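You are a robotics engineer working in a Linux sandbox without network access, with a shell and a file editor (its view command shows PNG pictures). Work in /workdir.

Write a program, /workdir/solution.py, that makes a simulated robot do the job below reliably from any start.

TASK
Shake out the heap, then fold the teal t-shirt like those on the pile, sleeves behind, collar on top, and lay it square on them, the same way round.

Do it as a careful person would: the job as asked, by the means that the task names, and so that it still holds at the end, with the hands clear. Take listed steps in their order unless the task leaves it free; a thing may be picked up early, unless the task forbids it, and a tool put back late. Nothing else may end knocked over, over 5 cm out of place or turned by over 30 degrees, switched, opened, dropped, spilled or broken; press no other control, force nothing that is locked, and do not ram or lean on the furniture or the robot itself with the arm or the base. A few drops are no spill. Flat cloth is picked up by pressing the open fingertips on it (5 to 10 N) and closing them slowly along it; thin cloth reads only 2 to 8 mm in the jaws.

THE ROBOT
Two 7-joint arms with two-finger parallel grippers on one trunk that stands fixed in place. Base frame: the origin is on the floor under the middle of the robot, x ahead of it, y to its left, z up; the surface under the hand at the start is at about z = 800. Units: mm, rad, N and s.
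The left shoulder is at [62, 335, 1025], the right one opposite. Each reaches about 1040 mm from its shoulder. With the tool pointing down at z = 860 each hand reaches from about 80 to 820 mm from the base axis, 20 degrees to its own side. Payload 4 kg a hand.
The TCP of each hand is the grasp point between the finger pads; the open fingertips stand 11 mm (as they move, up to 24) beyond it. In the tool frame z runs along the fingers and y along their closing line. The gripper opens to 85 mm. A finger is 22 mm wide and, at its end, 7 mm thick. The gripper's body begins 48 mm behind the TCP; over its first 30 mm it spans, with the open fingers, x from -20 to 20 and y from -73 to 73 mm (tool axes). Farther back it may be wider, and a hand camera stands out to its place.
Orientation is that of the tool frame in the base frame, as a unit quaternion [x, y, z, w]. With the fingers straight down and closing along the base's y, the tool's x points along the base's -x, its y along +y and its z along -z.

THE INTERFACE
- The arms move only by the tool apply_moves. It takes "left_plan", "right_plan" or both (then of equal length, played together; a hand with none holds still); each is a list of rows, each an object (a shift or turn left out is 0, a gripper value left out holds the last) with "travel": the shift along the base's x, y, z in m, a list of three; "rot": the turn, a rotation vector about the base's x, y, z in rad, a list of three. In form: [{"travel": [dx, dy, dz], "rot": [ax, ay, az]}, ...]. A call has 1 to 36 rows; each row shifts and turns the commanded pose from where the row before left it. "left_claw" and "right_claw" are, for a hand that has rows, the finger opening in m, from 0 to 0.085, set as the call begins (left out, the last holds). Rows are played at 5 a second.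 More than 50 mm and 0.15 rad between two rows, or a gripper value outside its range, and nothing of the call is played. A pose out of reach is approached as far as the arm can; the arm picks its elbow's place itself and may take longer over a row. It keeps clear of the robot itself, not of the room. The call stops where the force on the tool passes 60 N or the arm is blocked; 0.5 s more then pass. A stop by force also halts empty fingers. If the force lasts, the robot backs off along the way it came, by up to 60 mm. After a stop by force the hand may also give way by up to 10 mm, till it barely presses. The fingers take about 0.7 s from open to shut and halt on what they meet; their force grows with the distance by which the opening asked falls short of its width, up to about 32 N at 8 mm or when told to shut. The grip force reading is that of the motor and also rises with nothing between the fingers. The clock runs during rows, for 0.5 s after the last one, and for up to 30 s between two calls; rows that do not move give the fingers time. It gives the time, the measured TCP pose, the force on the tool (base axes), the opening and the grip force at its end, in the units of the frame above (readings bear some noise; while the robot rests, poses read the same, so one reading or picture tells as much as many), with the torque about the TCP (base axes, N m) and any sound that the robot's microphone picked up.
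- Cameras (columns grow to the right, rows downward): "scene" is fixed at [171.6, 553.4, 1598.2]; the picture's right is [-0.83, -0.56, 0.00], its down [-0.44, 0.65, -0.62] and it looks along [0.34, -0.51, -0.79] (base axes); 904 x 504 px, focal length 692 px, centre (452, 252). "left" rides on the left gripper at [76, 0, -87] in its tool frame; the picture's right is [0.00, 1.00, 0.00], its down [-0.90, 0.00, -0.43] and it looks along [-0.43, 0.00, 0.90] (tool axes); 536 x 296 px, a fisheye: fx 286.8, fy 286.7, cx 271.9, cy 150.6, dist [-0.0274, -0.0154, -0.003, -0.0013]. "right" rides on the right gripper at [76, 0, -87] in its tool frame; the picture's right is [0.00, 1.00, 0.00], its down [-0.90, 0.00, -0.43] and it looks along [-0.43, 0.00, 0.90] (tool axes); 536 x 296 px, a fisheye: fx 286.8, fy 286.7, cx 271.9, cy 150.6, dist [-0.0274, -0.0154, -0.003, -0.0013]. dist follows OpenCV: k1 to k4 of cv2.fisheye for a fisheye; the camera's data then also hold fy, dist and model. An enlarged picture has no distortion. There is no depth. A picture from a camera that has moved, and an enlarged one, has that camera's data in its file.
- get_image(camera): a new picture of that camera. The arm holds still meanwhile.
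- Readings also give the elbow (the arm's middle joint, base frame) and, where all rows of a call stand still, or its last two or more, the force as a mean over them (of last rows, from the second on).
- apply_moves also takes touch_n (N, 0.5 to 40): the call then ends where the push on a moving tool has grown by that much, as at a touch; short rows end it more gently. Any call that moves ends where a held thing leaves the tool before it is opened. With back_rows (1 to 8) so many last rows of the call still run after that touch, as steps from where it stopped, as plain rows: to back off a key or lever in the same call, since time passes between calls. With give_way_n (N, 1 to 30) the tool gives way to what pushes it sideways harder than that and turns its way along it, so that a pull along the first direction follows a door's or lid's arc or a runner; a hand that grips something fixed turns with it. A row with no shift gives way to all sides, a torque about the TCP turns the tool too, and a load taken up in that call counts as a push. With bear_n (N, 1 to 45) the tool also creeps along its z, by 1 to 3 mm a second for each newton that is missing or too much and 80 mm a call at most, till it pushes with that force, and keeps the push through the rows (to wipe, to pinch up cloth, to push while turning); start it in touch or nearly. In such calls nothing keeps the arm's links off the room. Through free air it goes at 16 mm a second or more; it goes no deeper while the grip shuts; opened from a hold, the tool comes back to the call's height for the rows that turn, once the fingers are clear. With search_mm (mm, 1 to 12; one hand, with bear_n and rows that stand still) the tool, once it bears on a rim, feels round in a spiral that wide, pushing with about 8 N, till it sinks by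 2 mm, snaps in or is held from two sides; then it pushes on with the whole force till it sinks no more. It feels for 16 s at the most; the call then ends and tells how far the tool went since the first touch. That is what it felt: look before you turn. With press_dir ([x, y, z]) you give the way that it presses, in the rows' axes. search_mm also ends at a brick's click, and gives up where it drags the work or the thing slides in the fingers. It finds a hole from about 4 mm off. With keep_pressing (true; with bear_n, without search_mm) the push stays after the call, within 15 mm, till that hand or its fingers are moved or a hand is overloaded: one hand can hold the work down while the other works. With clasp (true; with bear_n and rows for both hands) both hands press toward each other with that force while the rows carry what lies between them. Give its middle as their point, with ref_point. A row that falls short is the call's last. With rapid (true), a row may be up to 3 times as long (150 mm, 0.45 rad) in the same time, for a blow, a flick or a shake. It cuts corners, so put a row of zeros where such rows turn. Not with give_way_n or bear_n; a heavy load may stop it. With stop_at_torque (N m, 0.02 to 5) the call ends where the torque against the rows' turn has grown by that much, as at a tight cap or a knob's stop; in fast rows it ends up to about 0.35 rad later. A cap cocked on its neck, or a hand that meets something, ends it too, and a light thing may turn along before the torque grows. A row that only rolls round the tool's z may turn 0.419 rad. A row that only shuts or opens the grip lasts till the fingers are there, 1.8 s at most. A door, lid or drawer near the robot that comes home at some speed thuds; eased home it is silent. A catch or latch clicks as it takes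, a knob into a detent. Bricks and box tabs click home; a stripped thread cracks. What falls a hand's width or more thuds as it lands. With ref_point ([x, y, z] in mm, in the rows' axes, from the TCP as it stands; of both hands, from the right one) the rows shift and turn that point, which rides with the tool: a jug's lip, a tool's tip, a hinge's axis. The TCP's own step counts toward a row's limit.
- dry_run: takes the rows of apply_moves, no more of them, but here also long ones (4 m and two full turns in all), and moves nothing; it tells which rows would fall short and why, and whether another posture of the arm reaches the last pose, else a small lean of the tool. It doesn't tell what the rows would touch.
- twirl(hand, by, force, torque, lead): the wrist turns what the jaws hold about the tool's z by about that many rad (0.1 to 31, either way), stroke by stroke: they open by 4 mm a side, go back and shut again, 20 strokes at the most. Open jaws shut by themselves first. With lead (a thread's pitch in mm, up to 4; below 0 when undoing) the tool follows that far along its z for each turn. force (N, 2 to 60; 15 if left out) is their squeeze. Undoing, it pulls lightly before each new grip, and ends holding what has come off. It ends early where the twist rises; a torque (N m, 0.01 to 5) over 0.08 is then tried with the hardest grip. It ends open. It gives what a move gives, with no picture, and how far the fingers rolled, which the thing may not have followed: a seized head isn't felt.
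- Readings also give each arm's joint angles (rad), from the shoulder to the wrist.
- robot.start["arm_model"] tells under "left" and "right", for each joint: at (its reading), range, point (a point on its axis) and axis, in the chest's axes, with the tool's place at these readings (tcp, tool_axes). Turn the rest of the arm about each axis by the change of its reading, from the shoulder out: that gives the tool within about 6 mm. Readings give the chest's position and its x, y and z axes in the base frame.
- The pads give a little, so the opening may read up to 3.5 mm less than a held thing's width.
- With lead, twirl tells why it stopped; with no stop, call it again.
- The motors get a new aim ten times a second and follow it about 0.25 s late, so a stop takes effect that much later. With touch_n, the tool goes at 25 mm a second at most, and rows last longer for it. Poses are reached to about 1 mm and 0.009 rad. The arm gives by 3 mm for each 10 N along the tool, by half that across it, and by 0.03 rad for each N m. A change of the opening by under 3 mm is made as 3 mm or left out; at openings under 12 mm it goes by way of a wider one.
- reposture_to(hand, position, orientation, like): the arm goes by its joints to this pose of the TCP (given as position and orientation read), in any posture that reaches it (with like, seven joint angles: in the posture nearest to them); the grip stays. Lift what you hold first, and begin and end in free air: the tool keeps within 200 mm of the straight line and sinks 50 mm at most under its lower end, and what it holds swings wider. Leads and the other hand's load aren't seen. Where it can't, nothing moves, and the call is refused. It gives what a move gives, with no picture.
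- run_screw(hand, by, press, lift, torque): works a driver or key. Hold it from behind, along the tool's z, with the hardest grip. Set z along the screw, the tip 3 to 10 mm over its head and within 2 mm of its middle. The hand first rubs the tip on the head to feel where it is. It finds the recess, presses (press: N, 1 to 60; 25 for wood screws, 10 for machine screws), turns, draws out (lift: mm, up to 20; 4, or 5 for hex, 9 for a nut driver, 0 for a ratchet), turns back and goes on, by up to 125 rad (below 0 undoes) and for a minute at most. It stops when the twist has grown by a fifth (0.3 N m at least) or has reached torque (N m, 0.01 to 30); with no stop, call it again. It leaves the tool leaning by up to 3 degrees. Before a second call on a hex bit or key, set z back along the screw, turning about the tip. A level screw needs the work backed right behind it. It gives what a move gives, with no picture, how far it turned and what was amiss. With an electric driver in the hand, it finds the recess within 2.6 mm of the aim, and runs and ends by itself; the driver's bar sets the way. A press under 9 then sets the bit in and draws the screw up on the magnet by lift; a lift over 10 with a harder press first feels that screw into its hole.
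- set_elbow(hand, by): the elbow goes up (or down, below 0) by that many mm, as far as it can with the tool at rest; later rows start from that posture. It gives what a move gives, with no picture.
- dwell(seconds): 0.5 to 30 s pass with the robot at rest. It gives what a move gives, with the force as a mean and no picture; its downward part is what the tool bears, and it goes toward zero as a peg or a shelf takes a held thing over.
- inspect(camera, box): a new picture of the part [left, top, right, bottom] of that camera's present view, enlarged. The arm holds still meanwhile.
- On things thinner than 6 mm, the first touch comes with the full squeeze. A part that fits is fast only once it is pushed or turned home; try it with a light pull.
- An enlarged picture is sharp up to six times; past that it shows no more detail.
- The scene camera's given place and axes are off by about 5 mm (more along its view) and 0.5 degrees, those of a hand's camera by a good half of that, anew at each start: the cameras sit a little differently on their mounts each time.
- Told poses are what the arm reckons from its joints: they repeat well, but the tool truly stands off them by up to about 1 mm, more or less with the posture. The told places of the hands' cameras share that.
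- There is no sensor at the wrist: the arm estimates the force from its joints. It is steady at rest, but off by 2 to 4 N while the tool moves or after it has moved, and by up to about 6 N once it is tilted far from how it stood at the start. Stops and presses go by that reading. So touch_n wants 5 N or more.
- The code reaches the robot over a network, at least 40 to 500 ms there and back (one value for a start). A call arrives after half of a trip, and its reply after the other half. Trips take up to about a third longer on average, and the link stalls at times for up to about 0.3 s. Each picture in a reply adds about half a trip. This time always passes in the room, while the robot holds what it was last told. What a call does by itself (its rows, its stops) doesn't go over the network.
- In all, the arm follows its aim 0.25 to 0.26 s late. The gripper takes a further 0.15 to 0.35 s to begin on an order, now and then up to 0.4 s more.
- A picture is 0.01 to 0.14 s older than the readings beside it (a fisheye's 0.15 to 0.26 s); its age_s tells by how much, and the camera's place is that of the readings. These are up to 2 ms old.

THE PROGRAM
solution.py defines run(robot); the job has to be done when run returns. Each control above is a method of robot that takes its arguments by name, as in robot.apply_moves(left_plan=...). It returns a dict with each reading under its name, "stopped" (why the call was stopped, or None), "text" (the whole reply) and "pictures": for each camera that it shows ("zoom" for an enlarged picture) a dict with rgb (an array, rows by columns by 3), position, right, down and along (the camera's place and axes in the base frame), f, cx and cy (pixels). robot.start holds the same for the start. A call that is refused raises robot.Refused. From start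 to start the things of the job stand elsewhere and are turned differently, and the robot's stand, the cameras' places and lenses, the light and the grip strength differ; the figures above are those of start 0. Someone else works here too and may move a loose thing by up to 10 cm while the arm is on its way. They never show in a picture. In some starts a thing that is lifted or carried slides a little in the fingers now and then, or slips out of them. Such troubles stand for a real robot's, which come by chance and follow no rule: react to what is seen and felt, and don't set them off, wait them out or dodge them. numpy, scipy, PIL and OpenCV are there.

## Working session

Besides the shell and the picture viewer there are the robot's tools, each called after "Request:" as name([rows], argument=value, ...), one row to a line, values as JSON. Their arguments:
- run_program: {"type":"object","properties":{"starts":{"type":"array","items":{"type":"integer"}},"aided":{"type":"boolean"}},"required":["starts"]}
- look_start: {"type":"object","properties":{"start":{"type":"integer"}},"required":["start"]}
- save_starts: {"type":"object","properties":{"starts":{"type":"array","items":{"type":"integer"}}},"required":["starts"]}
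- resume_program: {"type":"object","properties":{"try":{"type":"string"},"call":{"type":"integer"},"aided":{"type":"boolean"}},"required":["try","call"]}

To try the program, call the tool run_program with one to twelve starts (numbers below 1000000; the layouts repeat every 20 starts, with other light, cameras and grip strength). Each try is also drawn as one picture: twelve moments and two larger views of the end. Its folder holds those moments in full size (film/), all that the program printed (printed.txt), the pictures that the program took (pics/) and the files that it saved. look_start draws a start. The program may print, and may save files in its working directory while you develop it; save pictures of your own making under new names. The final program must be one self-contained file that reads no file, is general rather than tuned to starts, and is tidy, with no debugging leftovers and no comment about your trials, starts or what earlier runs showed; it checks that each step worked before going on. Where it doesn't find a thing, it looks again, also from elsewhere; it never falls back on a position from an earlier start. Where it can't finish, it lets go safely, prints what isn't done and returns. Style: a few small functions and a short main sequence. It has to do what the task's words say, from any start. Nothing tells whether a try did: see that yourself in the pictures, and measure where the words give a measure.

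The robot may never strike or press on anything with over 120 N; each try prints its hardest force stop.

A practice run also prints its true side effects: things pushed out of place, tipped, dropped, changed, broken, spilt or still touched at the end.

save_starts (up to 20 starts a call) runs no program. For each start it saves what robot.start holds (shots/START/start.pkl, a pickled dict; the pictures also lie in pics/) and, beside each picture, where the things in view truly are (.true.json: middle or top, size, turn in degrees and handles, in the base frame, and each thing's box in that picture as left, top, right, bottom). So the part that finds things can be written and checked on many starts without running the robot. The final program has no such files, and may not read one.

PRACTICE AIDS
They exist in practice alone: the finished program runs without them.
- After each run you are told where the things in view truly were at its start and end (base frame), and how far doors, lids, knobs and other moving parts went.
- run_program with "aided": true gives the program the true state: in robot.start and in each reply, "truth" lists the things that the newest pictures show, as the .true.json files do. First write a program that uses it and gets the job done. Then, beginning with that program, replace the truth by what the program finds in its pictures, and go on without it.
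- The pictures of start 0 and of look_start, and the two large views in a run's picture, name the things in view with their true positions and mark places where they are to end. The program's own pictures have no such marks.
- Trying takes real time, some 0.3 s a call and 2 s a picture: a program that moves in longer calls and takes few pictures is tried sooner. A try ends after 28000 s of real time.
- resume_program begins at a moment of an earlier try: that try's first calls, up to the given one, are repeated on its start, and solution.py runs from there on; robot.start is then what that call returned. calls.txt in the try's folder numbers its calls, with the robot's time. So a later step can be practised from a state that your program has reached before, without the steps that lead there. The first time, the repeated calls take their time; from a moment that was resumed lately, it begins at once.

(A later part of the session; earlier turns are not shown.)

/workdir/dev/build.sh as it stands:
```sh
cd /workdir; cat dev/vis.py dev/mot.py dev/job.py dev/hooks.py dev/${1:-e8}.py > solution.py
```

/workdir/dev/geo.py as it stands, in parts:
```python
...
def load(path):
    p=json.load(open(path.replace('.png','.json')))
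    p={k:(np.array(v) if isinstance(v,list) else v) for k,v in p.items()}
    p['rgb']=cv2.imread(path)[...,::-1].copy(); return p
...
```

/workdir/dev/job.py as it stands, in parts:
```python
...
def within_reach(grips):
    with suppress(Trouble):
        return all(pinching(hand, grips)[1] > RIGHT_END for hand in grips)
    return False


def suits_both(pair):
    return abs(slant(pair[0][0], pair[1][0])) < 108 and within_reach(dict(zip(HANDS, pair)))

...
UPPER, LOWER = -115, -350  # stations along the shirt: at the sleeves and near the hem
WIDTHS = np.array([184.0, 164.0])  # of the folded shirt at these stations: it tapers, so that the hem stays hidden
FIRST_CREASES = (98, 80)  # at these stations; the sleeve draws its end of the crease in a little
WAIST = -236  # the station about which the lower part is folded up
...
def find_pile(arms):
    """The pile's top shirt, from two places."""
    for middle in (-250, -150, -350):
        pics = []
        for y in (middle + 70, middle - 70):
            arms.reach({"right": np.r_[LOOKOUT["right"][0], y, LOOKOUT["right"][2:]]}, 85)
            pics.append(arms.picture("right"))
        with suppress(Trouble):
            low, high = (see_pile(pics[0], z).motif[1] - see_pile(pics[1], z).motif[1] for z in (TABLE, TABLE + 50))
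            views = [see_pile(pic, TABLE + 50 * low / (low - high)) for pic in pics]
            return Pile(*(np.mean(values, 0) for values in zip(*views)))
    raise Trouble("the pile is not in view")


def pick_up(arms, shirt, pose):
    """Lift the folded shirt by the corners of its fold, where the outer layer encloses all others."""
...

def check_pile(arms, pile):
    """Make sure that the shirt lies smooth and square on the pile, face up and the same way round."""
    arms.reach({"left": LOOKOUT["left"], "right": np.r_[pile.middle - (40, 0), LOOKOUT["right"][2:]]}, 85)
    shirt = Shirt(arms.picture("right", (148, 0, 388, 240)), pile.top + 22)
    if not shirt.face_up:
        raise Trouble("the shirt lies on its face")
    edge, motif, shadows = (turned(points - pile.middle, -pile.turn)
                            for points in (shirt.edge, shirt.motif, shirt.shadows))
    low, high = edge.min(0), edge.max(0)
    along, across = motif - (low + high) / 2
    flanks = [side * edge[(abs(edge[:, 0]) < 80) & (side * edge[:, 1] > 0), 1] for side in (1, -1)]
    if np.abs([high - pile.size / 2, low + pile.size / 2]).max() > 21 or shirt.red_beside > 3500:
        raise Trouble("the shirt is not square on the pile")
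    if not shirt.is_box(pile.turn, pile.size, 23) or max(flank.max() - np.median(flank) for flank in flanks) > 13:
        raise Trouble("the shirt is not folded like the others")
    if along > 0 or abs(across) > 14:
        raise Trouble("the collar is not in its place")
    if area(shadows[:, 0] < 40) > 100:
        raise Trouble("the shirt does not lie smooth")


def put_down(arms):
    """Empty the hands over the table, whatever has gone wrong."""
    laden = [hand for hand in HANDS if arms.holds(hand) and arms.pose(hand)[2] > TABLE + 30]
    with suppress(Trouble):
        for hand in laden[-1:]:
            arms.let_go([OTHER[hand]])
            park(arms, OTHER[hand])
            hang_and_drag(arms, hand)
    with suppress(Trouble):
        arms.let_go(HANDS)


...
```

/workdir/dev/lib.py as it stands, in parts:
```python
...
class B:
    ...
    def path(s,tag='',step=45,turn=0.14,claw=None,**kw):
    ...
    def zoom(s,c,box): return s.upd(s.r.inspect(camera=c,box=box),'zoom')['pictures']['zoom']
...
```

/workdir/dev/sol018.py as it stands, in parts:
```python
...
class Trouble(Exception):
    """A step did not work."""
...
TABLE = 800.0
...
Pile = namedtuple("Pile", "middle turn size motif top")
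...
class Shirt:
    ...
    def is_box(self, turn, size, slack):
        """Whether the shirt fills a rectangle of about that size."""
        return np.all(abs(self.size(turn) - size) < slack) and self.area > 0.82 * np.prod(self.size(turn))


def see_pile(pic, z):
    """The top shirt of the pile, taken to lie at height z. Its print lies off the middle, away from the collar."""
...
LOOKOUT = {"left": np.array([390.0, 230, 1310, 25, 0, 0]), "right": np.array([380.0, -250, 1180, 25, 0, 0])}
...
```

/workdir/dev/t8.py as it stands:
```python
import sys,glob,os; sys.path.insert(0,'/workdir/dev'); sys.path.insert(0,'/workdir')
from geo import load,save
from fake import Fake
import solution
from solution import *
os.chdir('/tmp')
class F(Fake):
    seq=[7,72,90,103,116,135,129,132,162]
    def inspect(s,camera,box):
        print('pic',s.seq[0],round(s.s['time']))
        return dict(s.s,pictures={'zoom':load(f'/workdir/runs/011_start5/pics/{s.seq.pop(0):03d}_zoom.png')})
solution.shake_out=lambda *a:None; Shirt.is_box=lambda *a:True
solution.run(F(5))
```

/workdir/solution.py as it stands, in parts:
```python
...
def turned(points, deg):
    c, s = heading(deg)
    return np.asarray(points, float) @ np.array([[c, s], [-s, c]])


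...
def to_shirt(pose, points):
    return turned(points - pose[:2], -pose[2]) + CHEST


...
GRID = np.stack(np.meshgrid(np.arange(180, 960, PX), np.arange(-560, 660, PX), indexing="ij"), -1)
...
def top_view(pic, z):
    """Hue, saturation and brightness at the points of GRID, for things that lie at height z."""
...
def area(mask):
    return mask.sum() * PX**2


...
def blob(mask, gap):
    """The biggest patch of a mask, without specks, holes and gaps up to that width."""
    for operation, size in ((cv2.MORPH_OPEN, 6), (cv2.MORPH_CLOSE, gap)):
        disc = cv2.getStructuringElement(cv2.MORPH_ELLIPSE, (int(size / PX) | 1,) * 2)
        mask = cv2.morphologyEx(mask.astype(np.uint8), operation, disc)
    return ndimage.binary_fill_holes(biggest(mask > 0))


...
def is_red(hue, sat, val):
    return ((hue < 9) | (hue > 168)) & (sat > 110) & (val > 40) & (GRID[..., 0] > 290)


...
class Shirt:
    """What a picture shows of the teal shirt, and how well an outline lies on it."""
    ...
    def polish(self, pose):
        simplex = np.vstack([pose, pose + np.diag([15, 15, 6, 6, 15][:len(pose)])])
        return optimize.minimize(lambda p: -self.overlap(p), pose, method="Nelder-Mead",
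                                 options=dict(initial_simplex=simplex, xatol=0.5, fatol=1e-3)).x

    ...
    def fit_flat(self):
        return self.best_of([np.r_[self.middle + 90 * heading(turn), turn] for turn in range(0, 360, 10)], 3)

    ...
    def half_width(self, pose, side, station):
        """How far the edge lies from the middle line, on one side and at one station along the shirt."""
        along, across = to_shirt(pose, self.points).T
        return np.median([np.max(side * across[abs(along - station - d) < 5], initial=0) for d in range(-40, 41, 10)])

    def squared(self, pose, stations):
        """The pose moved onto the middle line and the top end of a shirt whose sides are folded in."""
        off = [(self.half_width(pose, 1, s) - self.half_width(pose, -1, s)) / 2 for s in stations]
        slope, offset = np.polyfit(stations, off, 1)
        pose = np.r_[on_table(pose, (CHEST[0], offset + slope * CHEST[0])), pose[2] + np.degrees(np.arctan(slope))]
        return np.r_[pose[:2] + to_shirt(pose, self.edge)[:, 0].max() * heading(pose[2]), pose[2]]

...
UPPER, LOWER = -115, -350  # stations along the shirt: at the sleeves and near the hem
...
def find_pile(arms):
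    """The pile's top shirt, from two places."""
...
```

View /workdir/pics/v.png

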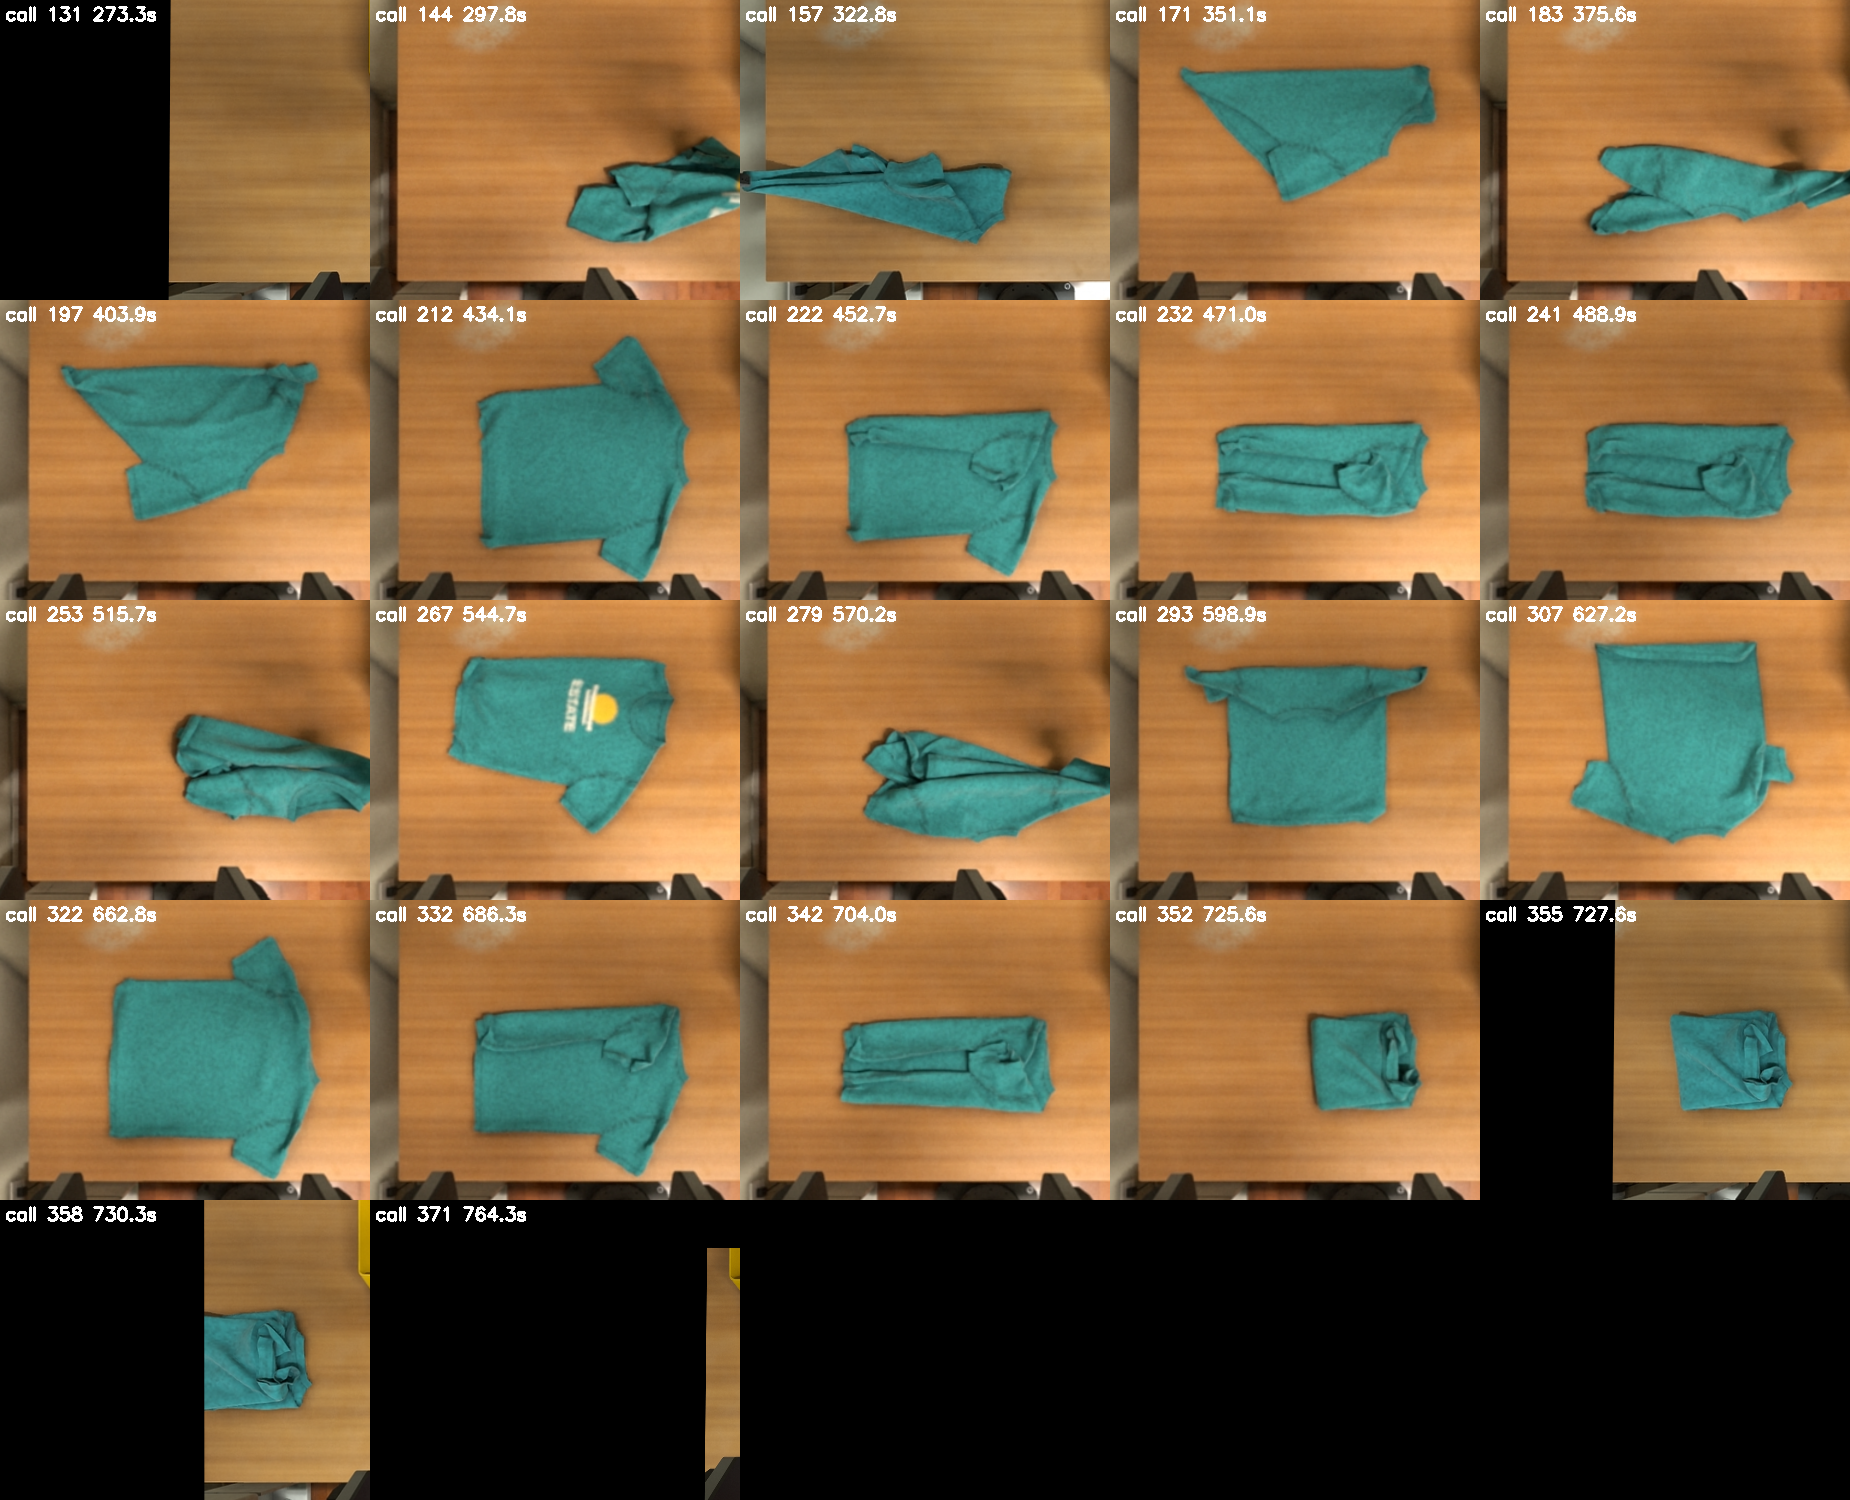

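```bash
cd /workdir; cat > dev/t24.py <<'E'
import sys,glob,os,re; sys.path.insert(0,'dev'); sys.path.insert(0,'.')
from geo import load,save
from solution import *
class A:
    def reach(s,*a): pass
    def picture(s,*a): return s.pics.pop(0)
arms=A()
def tips(e):
    out=[]
    for s in (1,-1):
        h=e[(s*e[:,1]>12)]; top=h[h[:,0]>h[:,0].max()-2.5]; out.append(top.mean(0))
    return np.array(out)
def prof(pts,xs): return np.array([[np.max(s*pts[abs(pts[:,0]-x)<4,1],initial=0) for x in xs] for s in (1,-1)])
R=[]
for d in sorted(glob.glob(f'runs/{sys.argv[1]}_start*'),key=lambda d:(d[:9],int(d.split('start')[1]))):
    fs=sorted(glob.glob(d+'/pics/*zoom.png')); ps=[load(f) for f in fs]; ps=[p for p in ps if not(p['f']>400 and p['position'][1]>0)]; pile=None
    for i,(a,b) in enumerate(zip(ps,ps[1:])):
        if abs(a['position'][1]+180)<15 and abs(b['position'][1]+320)<15 and a['f']<400:
            arms.pics=[a,b]; pile=find_pile(arms)
            flat=Shirt(ps[i-4]); p0=flat.fit_flat(); first=Shirt(ps[i-3]); p1=first.polish(np.r_[p0,p0[2]+90,92])[:3]
            hw1=[first.half_width(p1,1,s) for s in (-60,UPPER,LOWER)]
            strip=Shirt(ps[i-2]); p2=strip.squared(p1,(UPPER,LOWER)); e=to_shirt(p2,strip.edge)
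            st=tips(e)[:,1].mean(); sw=[strip.half_width(p2,1,s)+strip.half_width(p2,-1,s) for s in (-60,UPPER,-236,LOWER)]
            bun=Shirt(ps[i-1]); p3=bun.squared(p2,(-70,-160)); bt=tips(to_shirt(p3,bun.edge))[:,1].mean()
            hue,sat,val=top_view(a,pile.top); face=blob(is_red(hue,sat,val),14); rp=turned(GRID[face]-pile.middle,-pile.turn)
        if b['position'][1]<-100 and b['f']>400:
            shirt=Shirt(b,pile.top+22)
            loc=lambda p: turned(p-pile.middle,-pile.turn)
            edge=loc(shirt.edge); mid=(edge.max(0)+edge.min(0))/2
            t=tips(edge-mid); w=prof(loc(shirt.points)-mid,(70,35,0,-40,-80))
            print(d[5:],'hw1',np.round(hw1),'strip collar',round(st),'w',np.round(sw),'bundle',round(bt),'| final collar',round(t[:,1].mean()),'vs pile',round(t[:,1].mean()+mid[1]),'dx',round(t[0,0]-t[1,0]),'mot',round((loc(shirt.motif)-mid)[1]),'w',np.round(w.sum(0)),'c',np.round((w[0]-w[1])/2))
            R.append([*hw1,st,*sw,bt,t[:,1].mean(),t[:,1].mean()+mid[1],t[0,0]-t[1,0],*w.sum(0)])
print(np.round(np.mean(R,0),1)); print(np.round(np.std(R,0),1)); print('red',np.round(prof(rp,(70,35,0,-40,-80)).sum(0)),area(face)/np.prod(np.ptp(rp,axis=0)),np.ptp(rp,axis=0))
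E
python dev/t24.py 018; python dev/t24.py 017
```

```text
018_start40 hw1 [93. 93. 84.] strip collar -10 w [183. 181. 172. 173.] bundle -3 | final collar 14 vs pile 14 dx -5 mot 1 w [196. 200. 194. 184. 170.] c [ 0. -0.  1. -1. -0.]
018_start41 hw1 [88. 91. 80.] strip collar 3 w [189. 190. 179. 173.] bundle 1 | final collar -5 vs pile -9 dx -4 mot -7 w [192. 194. 190. 184. 176.] c [ 2. -1. -0. -0. -2.]
018_start42 hw1 [111. 105.  87.] strip collar -10 w [190. 184. 176. 162.] bundle -14 | final collar 8 vs pile 9 dx -3 mot 10 w [196. 198. 186. 176. 176.] c [ 0.  1.  1.  1. -0.]
018_start43 hw1 [96. 92. 71.] strip collar -8 w [194. 186. 179. 162.] bundle -2 | final collar 8 vs pile 6 dx -2 mot 8 w [196. 198. 194. 184. 180.] c [ 4. -0. -1.  1.  2.]
018_start44 hw1 [101.  99.  83.] strip collar -17 w [179. 177. 170. 156.] bundle -2 | final collar 17 vs pile 22 dx -3 mot 11 w [185. 186. 177. 169. 174.] c [1. 0. 2. 2. 2.]
018_start45 hw1 [97. 93. 80.] strip collar -8 w [184. 179. 172. 161.] bundle -9 | final collar 9 vs pile 9 dx -1 mot 4 w [188. 192. 182. 176. 172.] c [0. 2. 2. 3. 0.]
018_start46 hw1 [98. 95. 84.] strip collar -3 w [182. 180. 174. 170.] bundle -7 | final collar -5 vs pile -13 dx -4 mot 3 w [184. 194. 190. 176. 176.] c [-2. -1.  3.  1.  1.]
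018_start47 hw1 [105. 104.  88.] strip collar -15 w [191. 187. 182. 165.] bundle -5 | final collar 20 vs pile 26 dx -10 mot 11 w [192. 200. 192. 180. 180.] c [ 0.  0.  0. -2. -6.]
018_start48 hw1 [87. 86. 73.] strip collar 1 w [186. 186. 182. 170.] bundle 5 | final collar -8 vs pile -13 dx 0 mot -5 w [202. 208. 194. 184. 176.] c [ 2. -1.  0.  1.  3.]
018_start49 hw1 [98. 95. 80.] strip collar -2 w [184. 184. 176. 171.] bundle -4 | final collar 14 vs pile 8 dx -17 mot 9 w [188. 204. 190. 185. 179.] c [ 8. -2. -1.  3.  4.]
018_start49 hw1 [101.  94.  82.] strip collar 1 w [192. 184. 182. 168.] bundle 2 | final collar 2 vs pile 6 dx -2 mot -1 w [199. 203. 196. 187. 183.] c [-0. -0.  1. -3. -4.]
018_start50 hw1 [ 98. 100.  81.] strip collar -15 w [182. 181. 178. 159.] bundle 5 | final collar 13 vs pile 17 dx -4 mot 10 w [189. 192. 184. 174. 164.] c [ 3. -1. -1. -1. -2.]
018_start51 hw1 [97. 96. 79.] strip collar -6 w [187. 187. 182. 167.] bundle -1 | final collar -4 vs pile -10 dx 11 mot -7 w [195. 204. 200. 193. 196.] c [-4. -8. -4.  5.  8.]
018_start51 hw1 [92. 89. 76.] strip collar -10 w [184. 180. 170. 160.] bundle -5 | final collar 7 vs pile 8 dx -9 mot 2 w [193. 193. 189. 181. 177.] c [-1.  1. -1. -2. -2.]
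[ 97.3  95.2  80.6  -7.2 186.1 183.2 176.9 165.5  -2.7   6.4   5.7  -3.8
 192.6 197.7 189.9 180.9 177.1]
[ 6.   5.1  4.7  6.2  4.3  3.6  4.3  5.4  5.1  8.8 12.   5.9  5.   5.8
  5.9  5.8  6.9]
red [177. 176. 175. 171. 167.] 0.9239573804293923 [216.26307398 178.32239524]
017_start22 hw1 [84. 85. 82.] strip collar 16 w [186. 185. 180. 172.] bundle 24 | final collar -12 vs pile -11 dx 0 mot -3 w [198. 200. 200. 192. 182.] c [-1. -1.  0.  1. -2.]
017_start26 hw1 [87. 91. 81.] strip collar -15 w [171. 174. 171. 164.] bundle -7 | final collar -6 vs pile 0 dx 8 mot 3 w [180. 186. 178. 168. 166.] c [-1. -1.  0.  4.  5.]
017_start26 hw1 [96. 93. 90.] strip collar -3 w [178. 172. 166. 160.] bundle -9 | final collar 4 vs pile 22 dx -21 mot -9 w [180. 182. 184. 178. 172.] c [ -1.  -0.  -0.  -6. -10.]
017_start28 hw1 [96. 92. 78.] strip collar 8 w [185. 182. 176. 167.] bundle -1 | final collar -6 vs pile -6 dx 9 mot -15 w [202. 206. 196. 186. 174.] c [-4.  2.  3.  0.  0.]
017_start30 hw1 [86. 87. 85.] strip collar 12 w [192. 189. 184. 171.] bundle 15 | final collar -3 vs pile -8 dx -11 mot -6 w [188. 196. 191. 188. 186.] c [ 3.  0. -3. -4. -5.]
017_start30 hw1 [84. 84. 82.] strip collar 13 w [181. 180. 176. 170.] bundle 13 | final collar -13 vs pile -21 dx -20 mot -7 w [192. 202. 202. 190. 186.] c [2. 1. 2. 2. 1.]
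017_start31 hw1 [89. 91. 81.] strip collar -9 w [180. 182. 173. 166.] bundle -4 | final collar 4 vs pile 10 dx -4 mot 7 w [183. 191. 186. 180. 178.] c [-0.  0. -0.  3. -0.]
017_start32 hw1 [103. 104.  97.] strip collar -14 w [174. 176. 173. 168.] bundle -5 | final collar 5 vs pile 24 dx -11 mot 1 w [178. 188. 188. 176. 170.] c [-3. -3.  2. -2. -8.]
017_start33 hw1 [87. 86. 85.] strip collar 10 w [193. 190. 184. 181.] bundle 13 | final collar -6 vs pile -7 dx 15 mot -7 w [192. 196. 186. 176. 180.] c [-0.  0.  1.  3.  1.]
017_start33 hw1 [65. 70. 89.] strip collar 24 w [168. 167. 169. 161.] bundle 25 | final collar 1 vs pile 3 dx 5 mot -27 w [210. 190. 194. 176. 176.] c [ 0.  2. -7. -6. -1.]
017_start35 hw1 [88. 87. 89.] strip collar 3 w [177. 174. 165. 156.] bundle 8 | final collar -16 vs pile -13 dx -1 mot -6 w [192. 201. 195. 184. 178.] c [-6.  1.  1.  0. -1.]
017_start36 hw1 [72. 76. 78.] strip collar 17 w [169. 178. 181. 172.] bundle 21 | final collar -13 vs pile -8 dx -2 mot -6 w [183. 193. 189. 182. 178.] c [-4. -1. -0. -0. -1.]
017_start36 hw1 [85. 84. 82.] strip collar 6 w [182. 180. 172. 163.] bundle 1 | final collar -16 vs pile -12 dx -2 mot -14 w [193. 203. 191. 182. 178.] c [-5.  1. -0. -2. -4.]
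017_start37 hw1 [95. 95. 84.] strip collar -12 w [174. 175. 174. 170.] bundle -9 | final collar -6 vs pile 4 dx -3 mot 3 w [182. 194. 188. 180. 178.] c [ -6.  -2.  -3.  -5. -10.]
017_start38 hw1 [78. 82. 92.] strip collar 18 w [175. 175. 167. 153.] bundle -19 | final collar -28 vs pile -20 dx 7 mot -12 w [184. 200. 188. 176. 170.] c [-4.  0. -0. -1. -0.]
017_start38 hw1 [78. 79. 80.] strip collar 9 w [177. 175. 176. 171.] bundle 4 | final collar -13 vs pile -1 dx -5 mot -11 w [178. 184. 180. 168. 168.] c [ 0. -1. -3. -6. -6.]
017_start39 hw1 [83. 83. 79.] strip collar 5 w [191. 189. 184. 169.] bundle 7 | final collar -12 vs pile -13 dx 4 mot -6 w [198. 200. 196. 184. 188.] c [-5.  1.  5. 10.  8.]
017_start39 hw1 [70. 73. 87.] strip collar 18 w [178. 172. 168. 164.] bundle 12 | final collar -24 vs pile -5 dx -11 mot -24 w [184. 188. 186. 172. 162.] c [ -3.  -3.  -4.  -8. -13.]
[ 84.7  85.7  84.5   5.9 179.6 178.7 174.4 166.5   4.9  -8.9  -3.4  -2.3
 188.8 194.5 190.  180.  176.1]
[ 9.5  7.9  5.2 11.5  7.4  6.4  6.   6.4 12.2  8.9 12.2  9.5  8.8  6.9
  6.2  6.7  6.9]
red [176. 176. 174. 170. 168.] 0.9287988879872474 [217.76419908 177.94992573]
```

```bash
cd /workdir; python - <<'E'
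s=open('dev/job.py').read()
s=s.replace('WIDTHS = np.array([184.0, 164.0])','WIDTHS = np.array([182.0, 164.0])')
s=s.replace('FIRST_CREASES = (98, 80)','FIRST_CREASES = (95, 80)')
old=s[s.index('        with suppress(Trouble):\n            low, high = (see_pile'):s.index('    raise Trouble("the pile is not in view")\n\n\ndef pick_up')]
s=s.replace(old,'''        with suppress(Trouble):
            low, high = (see_pile(pics[0], z).motif[1] - see_pile(pics[1], z).motif[1] for z in (TABLE, TABLE + 50))
            top = TABLE + 50 * low / (low - high)
            views = [see_pile(pic, top) for pic in pics]
            if TABLE + 10 < top < TABLE + 120 and np.linalg.norm(views[0].middle - views[1].middle) < 15:
                return Pile(*(np.mean(values, 0) for values in zip(*views)))
''')
i,j=s.index('def check_pile'),s.index('def put_down')
s=s[:i]+'''def check_pile(arms, pile):
    """Make sure that the shirt lies smooth and square on the pile, face up and the same way round."""
    arms.reach({"left": LOOKOUT["left"], "right": np.r_[pile.middle - (40, 0), LOOKOUT["right"][2:]]}, 85)
    shirt = Shirt(arms.picture("right", (148, 0, 388, 240)), pile.top + 22)
    if not shirt.face_up:
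        raise Trouble("the shirt lies on its face")
    edge, motif, shadows = (turned(points - pile.middle, -pile.turn)
                            for points in (shirt.edge, shirt.motif, shirt.shadows))
    low, high = edge.min(0), edge.max(0)
    if np.abs([high - pile.size / 2, low + pile.size / 2]).max() > 21 or shirt.red_beside > 3500:
        raise Trouble("the shirt is not square on the pile")
    middle = (low + high) / 2
    halves = [(edge - middle)[side * (edge - middle)[:, 1] > 12] for side in (1, -1)]
    flanks = [abs(half[abs(half[:, 0]) < 80, 1]) for half in halves]
    if not shirt.is_box(pile.turn, pile.size, 23) or max(flank.max() - np.median(flank) for flank in flanks) > 13:
        raise Trouble("the shirt is not folded like the others")
    collar = np.mean([half[half[:, 0] > half[:, 0].max() - 2.5, 1].mean() for half in halves])
    if abs(collar) > 17 or abs(motif[1] - middle[1]) > 14 or motif[0] > middle[0]:
        raise Trouble("the collar is not in its place")
    if area(shadows[:, 0] < 40) > 100:
        raise Trouble("the shirt does not lie smooth")


'''+s[j:]
open('dev/job.py','w').write(s)
E
cat dev/vis.py dev/mot.py dev/job.py > /tmp/new_solution.py; cp /tmp/new_solution.py solution.py; awk 'length>120' solution.py; python dev/t22.py '01[678]' | awk '{printf "%s %s ", $1, $2; for(i=1;i<=NF;i++) if($i=="red"){for(j=i+2;j<=NF;j++) printf "%s ",$j}; print ""}'; python dev/t8.py | tail -2; diff dev/sol018.py solution.py | head -80
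```

```text
016_start0 189 OK 
016_start3 145 OK 
016_start4 192 OK 
016_start5 144 OK 
016_start6 160 OK 
016_start7 162 the shirt is not folded like the others 
016_start9 177 OK 
016_start14 146 OK 
017_start22 190 OK 
017_start26 185 OK 
017_start26 338 the shirt does not lie smooth 
017_start28 214 the collar is not in its place 
017_start30 175 the shirt is not square on the pile 
017_start30 345 the shirt is not square on the pile 
017_start31 159 OK 
017_start32 296 the shirt is not square on the pile 
017_start33 141 OK 
017_start33 297 the shirt is not folded like the others 
017_start35 203 the shirt does not lie smooth 
017_start36 163 OK 
017_start36 290 the collar is not in its place 
017_start37 161 OK 
017_start38 161 the shirt is not square on the pile 
017_start38 304 OK 
017_start39 158 OK 
017_start39 313 the shirt is not square on the pile 
018_start40 154 OK 
018_start41 188 OK 
018_start42 155 OK 
018_start43 139 OK 
018_start44 155 OK 
018_start45 139 OK 
018_start46 157 OK 
018_start47 153 the collar is not in its place 
018_start48 215 OK 
018_start49 187 the shirt is not folded like the others 
018_start49 394 OK 
018_start50 201 OK 
018_start51 154 the shirt is not square on the pile 
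018_start51 421 OK 
pic 162 98
The teal shirt lies folded on the pile.
758,759c758,759
< WIDTHS = np.array([184.0, 164.0])  # of the folded shirt at these stations: it tapers, so that the hem stays hidden
< FIRST_CREASES = (98, 80)  # at these stations; the sleeve draws its end of the crease in a little
---
> WIDTHS = np.array([182.0, 164.0])  # of the folded shirt at these stations: it tapers, so that the hem stays hidden
> FIRST_CREASES = (95, 80)  # at these stations; the sleeve draws its end of the crease in a little
826,827c826,829
<             views = [see_pile(pic, TABLE + 50 * low / (low - high)) for pic in pics]
<             return Pile(*(np.mean(values, 0) for values in zip(*views)))
---
>             top = TABLE + 50 * low / (low - high)
>             views = [see_pile(pic, top) for pic in pics]
>             if TABLE + 10 < top < TABLE + 120 and np.linalg.norm(views[0].middle - views[1].middle) < 15:
>                 return Pile(*(np.mean(values, 0) for values in zip(*views)))
864,865d865
<     along, across = motif - (low + high) / 2
<     flanks = [side * edge[(abs(edge[:, 0]) < 80) & (side * edge[:, 1] > 0), 1] for side in (1, -1)]
867a868,870
>     middle = (low + high) / 2
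>     halves = [(edge - middle)[side * (edge - middle)[:, 1] > 12] for side in (1, -1)]
>     flanks = [abs(half[abs(half[:, 0]) < 80, 1]) for half in halves]
870c873,874
<     if along > 0 or abs(across) > 14:
---
>     collar = np.mean([half[half[:, 0] > half[:, 0].max() - 2.5, 1].mean() for half in halves])
>     if abs(collar) > 17 or abs(motif[1] - middle[1]) > 14 or motif[0] > middle[0]:
```

```bash
cd /workdir; sed -n 78,240p solution.py
```

```text
    return [on_table(pose, clip(OUTLINE, side * crease_distance(pose, OUTLINE))) for side in (-1, 1)]


def bare(pose, point):
    """Whether a point of the shirt lies well clear of what is folded over or under."""
    if len(pose) == 3:
        return True
    other = layers(pose)[int(crease_distance(pose, point) < 0)].astype(np.float32)
    return len(other) < 3 or cv2.pointPolygonTest(other, on_table(pose, point).tolist(), True) < -12


# ---------------------------------------------------------------- seeing
TABLE = 800.0
PX = 2.0
GRID = np.stack(np.meshgrid(np.arange(180, 960, PX), np.arange(-560, 660, PX), indexing="ij"), -1)
Pile = namedtuple("Pile", "middle turn size motif top")


def top_view(pic, z):
    """Hue, saturation and brightness at the points of GRID, for things that lie at height z."""
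    ray = np.dstack([GRID, np.full(GRID.shape[:2], z)]) - pic["position"]
    depth = np.maximum(ray @ pic["along"], 1.0)
    u = pic["cx"] + pic["f"] * (ray @ pic["right"]) / depth
    v = pic["cy"] + pic["f"] * (ray @ pic["down"]) / depth
    view = cv2.remap(pic["rgb"], u.astype(np.float32) - 0.5, v.astype(np.float32) - 0.5, cv2.INTER_LINEAR)
    return np.moveaxis(cv2.cvtColor(view, cv2.COLOR_RGB2HSV).astype(int), -1, 0)


def area(mask):
    return mask.sum() * PX**2


def biggest(mask):
    labels, count = ndimage.label(mask)
    return labels == 1 + np.argmax(np.bincount(labels.ravel())[1:]) if count else mask


def blob(mask, gap):
    """The biggest patch of a mask, without specks, holes and gaps up to that width."""
    for operation, size in ((cv2.MORPH_OPEN, 6), (cv2.MORPH_CLOSE, gap)):
        disc = cv2.getStructuringElement(cv2.MORPH_ELLIPSE, (int(size / PX) | 1,) * 2)
        mask = cv2.morphologyEx(mask.astype(np.uint8), operation, disc)
    return ndimage.binary_fill_holes(biggest(mask > 0))


def rim(mask):
    contour = max(cv2.findContours(mask.astype(np.uint8), cv2.RETR_EXTERNAL, cv2.CHAIN_APPROX_NONE)[0], key=len)
    return GRID[contour[:, 0, 1], contour[:, 0, 0]]


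def is_red(hue, sat, val):
    return ((hue < 9) | (hue > 168)) & (sat > 110) & (val > 40) & (GRID[..., 0] > 290)


def motif_on(shirt, cloth, val):
    """The print on a shirt's chest, a yellow sun over white letters: lighter than the cloth and not of its colour."""
    return ndimage.binary_erosion(shirt, iterations=3) & ~cloth & (val > np.median(val[shirt]))


def paint(polygons, shape, origin, px):
    canvas = np.zeros(shape, np.uint8)
    for polygon in polygons:
        if len(polygon) > 2:
            cv2.fillPoly(canvas, [np.round((polygon - origin)[:, ::-1] / px * 16).astype(np.int32)], 1, shift=4)
    return canvas


class Shirt:
    """What a picture shows of the teal shirt, and how well an outline lies on it."""
    PX, SIZE = 4.0, (220, 220)

    def __init__(self, pic, z=TABLE + 5):
        hue, sat, val = top_view(pic, z)
        teal = (hue > 62) & (hue < 101) & (sat > 60) & (val > 18)
        mask = blob(teal, 10)
        if area(mask) < 8000:
            raise Trouble("the shirt is not in view")
        motif, depth = motif_on(mask, teal, val), ndimage.distance_transform_edt(mask) * PX
        self.points, self.edge, self.area = GRID[mask], rim(mask), area(mask)
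        self.middle, self.core = self.points.mean(0), GRID.reshape(-1, 2)[depth.argmax()]
        self.face_up = area(motif & (hue > 18) & (hue < 45) & (sat > 70)) > 250
        self.motif = GRID[motif].mean(0) if self.face_up else None
        self.shadows = GRID[(depth > 10) & (val < 0.6 * np.median(val[mask]))]
        self.red_beside = area(biggest(is_red(hue, sat, val)))
        self.origin = self.middle - self.PX * self.SIZE[0] / 2
        self.seen = self.paint([self.edge])

    def paint(self, polygons):
        return paint(polygons, self.SIZE, self.origin, self.PX)

    def overlap(self, pose):
        model = self.paint(layers(pose))
        return np.count_nonzero(model & self.seen) / np.count_nonzero(model | self.seen)

    def polish(self, pose):
        simplex = np.vstack([pose, pose + np.diag([15, 15, 6, 6, 15][:len(pose)])])
        return optimize.minimize(lambda p: -self.overlap(p), pose, method="Nelder-Mead",
                                 options=dict(initial_simplex=simplex, xatol=0.5, fatol=1e-3)).x

    def best_of(self, guesses, count):
        return max((self.polish(pose) for pose in sorted(guesses, key=self.overlap)[-count:]), key=self.overlap)

    def fit_flat(self):
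        return self.best_of([np.r_[self.middle + 90 * heading(turn), turn] for turn in range(0, 360, 10)], 3)

    def fit_creased(self):
        """Try each long side as the crease: mirrored there, the shirt must show its whole outline."""
        hull = cv2.approxPolyDP(cv2.convexHull(self.edge.astype(np.float32)), 14, True)[:, 0].astype(float)
        guesses = []
        for a, b in sorted(zip(hull, np.roll(hull, 1, 0)), key=lambda side: -np.linalg.norm(side[0] - side[1]))[:3]:
            normal = unit(turned(b - a, 90))
            normal *= np.sign((a - self.middle) @ normal)
            opened = self.paint([self.edge, self.edge - 2 * np.outer((self.edge - a) @ normal, normal)])
            for turn in range(0, 360, 10):
                outline = turned(OUTLINE - CHEST, turn)
                low, shape = outline.min(0), tuple((np.ptp(outline, axis=0) / self.PX + 2).astype(int))
                match = cv2.matchTemplate(opened, paint([outline], shape, low, self.PX), cv2.TM_CCORR)
                chest = self.origin + self.PX * np.array(np.unravel_index(match.argmax(), match.shape)) - low
                guesses.append(np.r_[chest, turn, bearing(normal), abs((a - chest) @ normal)])
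        return self.best_of(guesses, 7)

    def nearest(self, point):
        return self.edge[np.argmin(np.linalg.norm(self.edge - point, axis=1))]

    def tip(self, where):
        """The point of the edge that stands out most near that place."""
        near = self.edge[np.linalg.norm(self.edge - self.nearest(where), axis=1) < 45]
        return near[np.argmax(near @ unit(where - self.middle))]

    def half_width(self, pose, side, station):
        """How far the edge lies from the middle line, on one side and at one station along the shirt."""
        along, across = to_shirt(pose, self.points).T
        return np.median([np.max(side * across[abs(along - station - d) < 5], initial=0) for d in range(-40, 41, 10)])

    def squared(self, pose, stations):
        """The pose moved onto the middle line and the top end of a shirt whose sides are folded in."""
        off = [(self.half_width(pose, 1, s) - self.half_width(pose, -1, s)) / 2 for s in stations]
        slope, offset = np.polyfit(stations, off, 1)
        pose = np.r_[on_table(pose, (CHEST[0], offset + slope * CHEST[0])), pose[2] + np.degrees(np.arctan(slope))]
        return np.r_[pose[:2] + to_shirt(pose, self.edge)[:, 0].max() * heading(pose[2]), pose[2]]

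    def size(self, turn):
        return np.ptp(turned(self.edge, -turn), axis=0)

    def is_box(self, turn, size, slack):
        """Whether the shirt fills a rectangle of about that size."""
        return np.all(abs(self.size(turn) - size) < slack) and self.area > 0.82 * np.prod(self.size(turn))


def see_pile(pic, z):
    """The top shirt of the pile, taken to lie at height z. Its print lies off the middle, away from the collar."""
    hue, sat, val = top_view(pic, z)
    red = is_red(hue, sat, val)
    face = blob(red, 14)
    if area(face) < 20000 or area(motif_on(face, red, val)) < 1500:
        raise Trouble("the pile is not in view")
    motif = GRID[motif_on(face, red, val)].mean(0)
    middle, size, turn = cv2.minAreaRect(rim(face).astype(np.float32))
    if size[0] < size[1]:
        size, turn = size[::-1], turn + 90
    if (motif - middle) @ heading(turn) > 0:
        turn += 180
    return Pile(np.array(middle), wrap(turn), np.array(size) + 10, motif, z)
```

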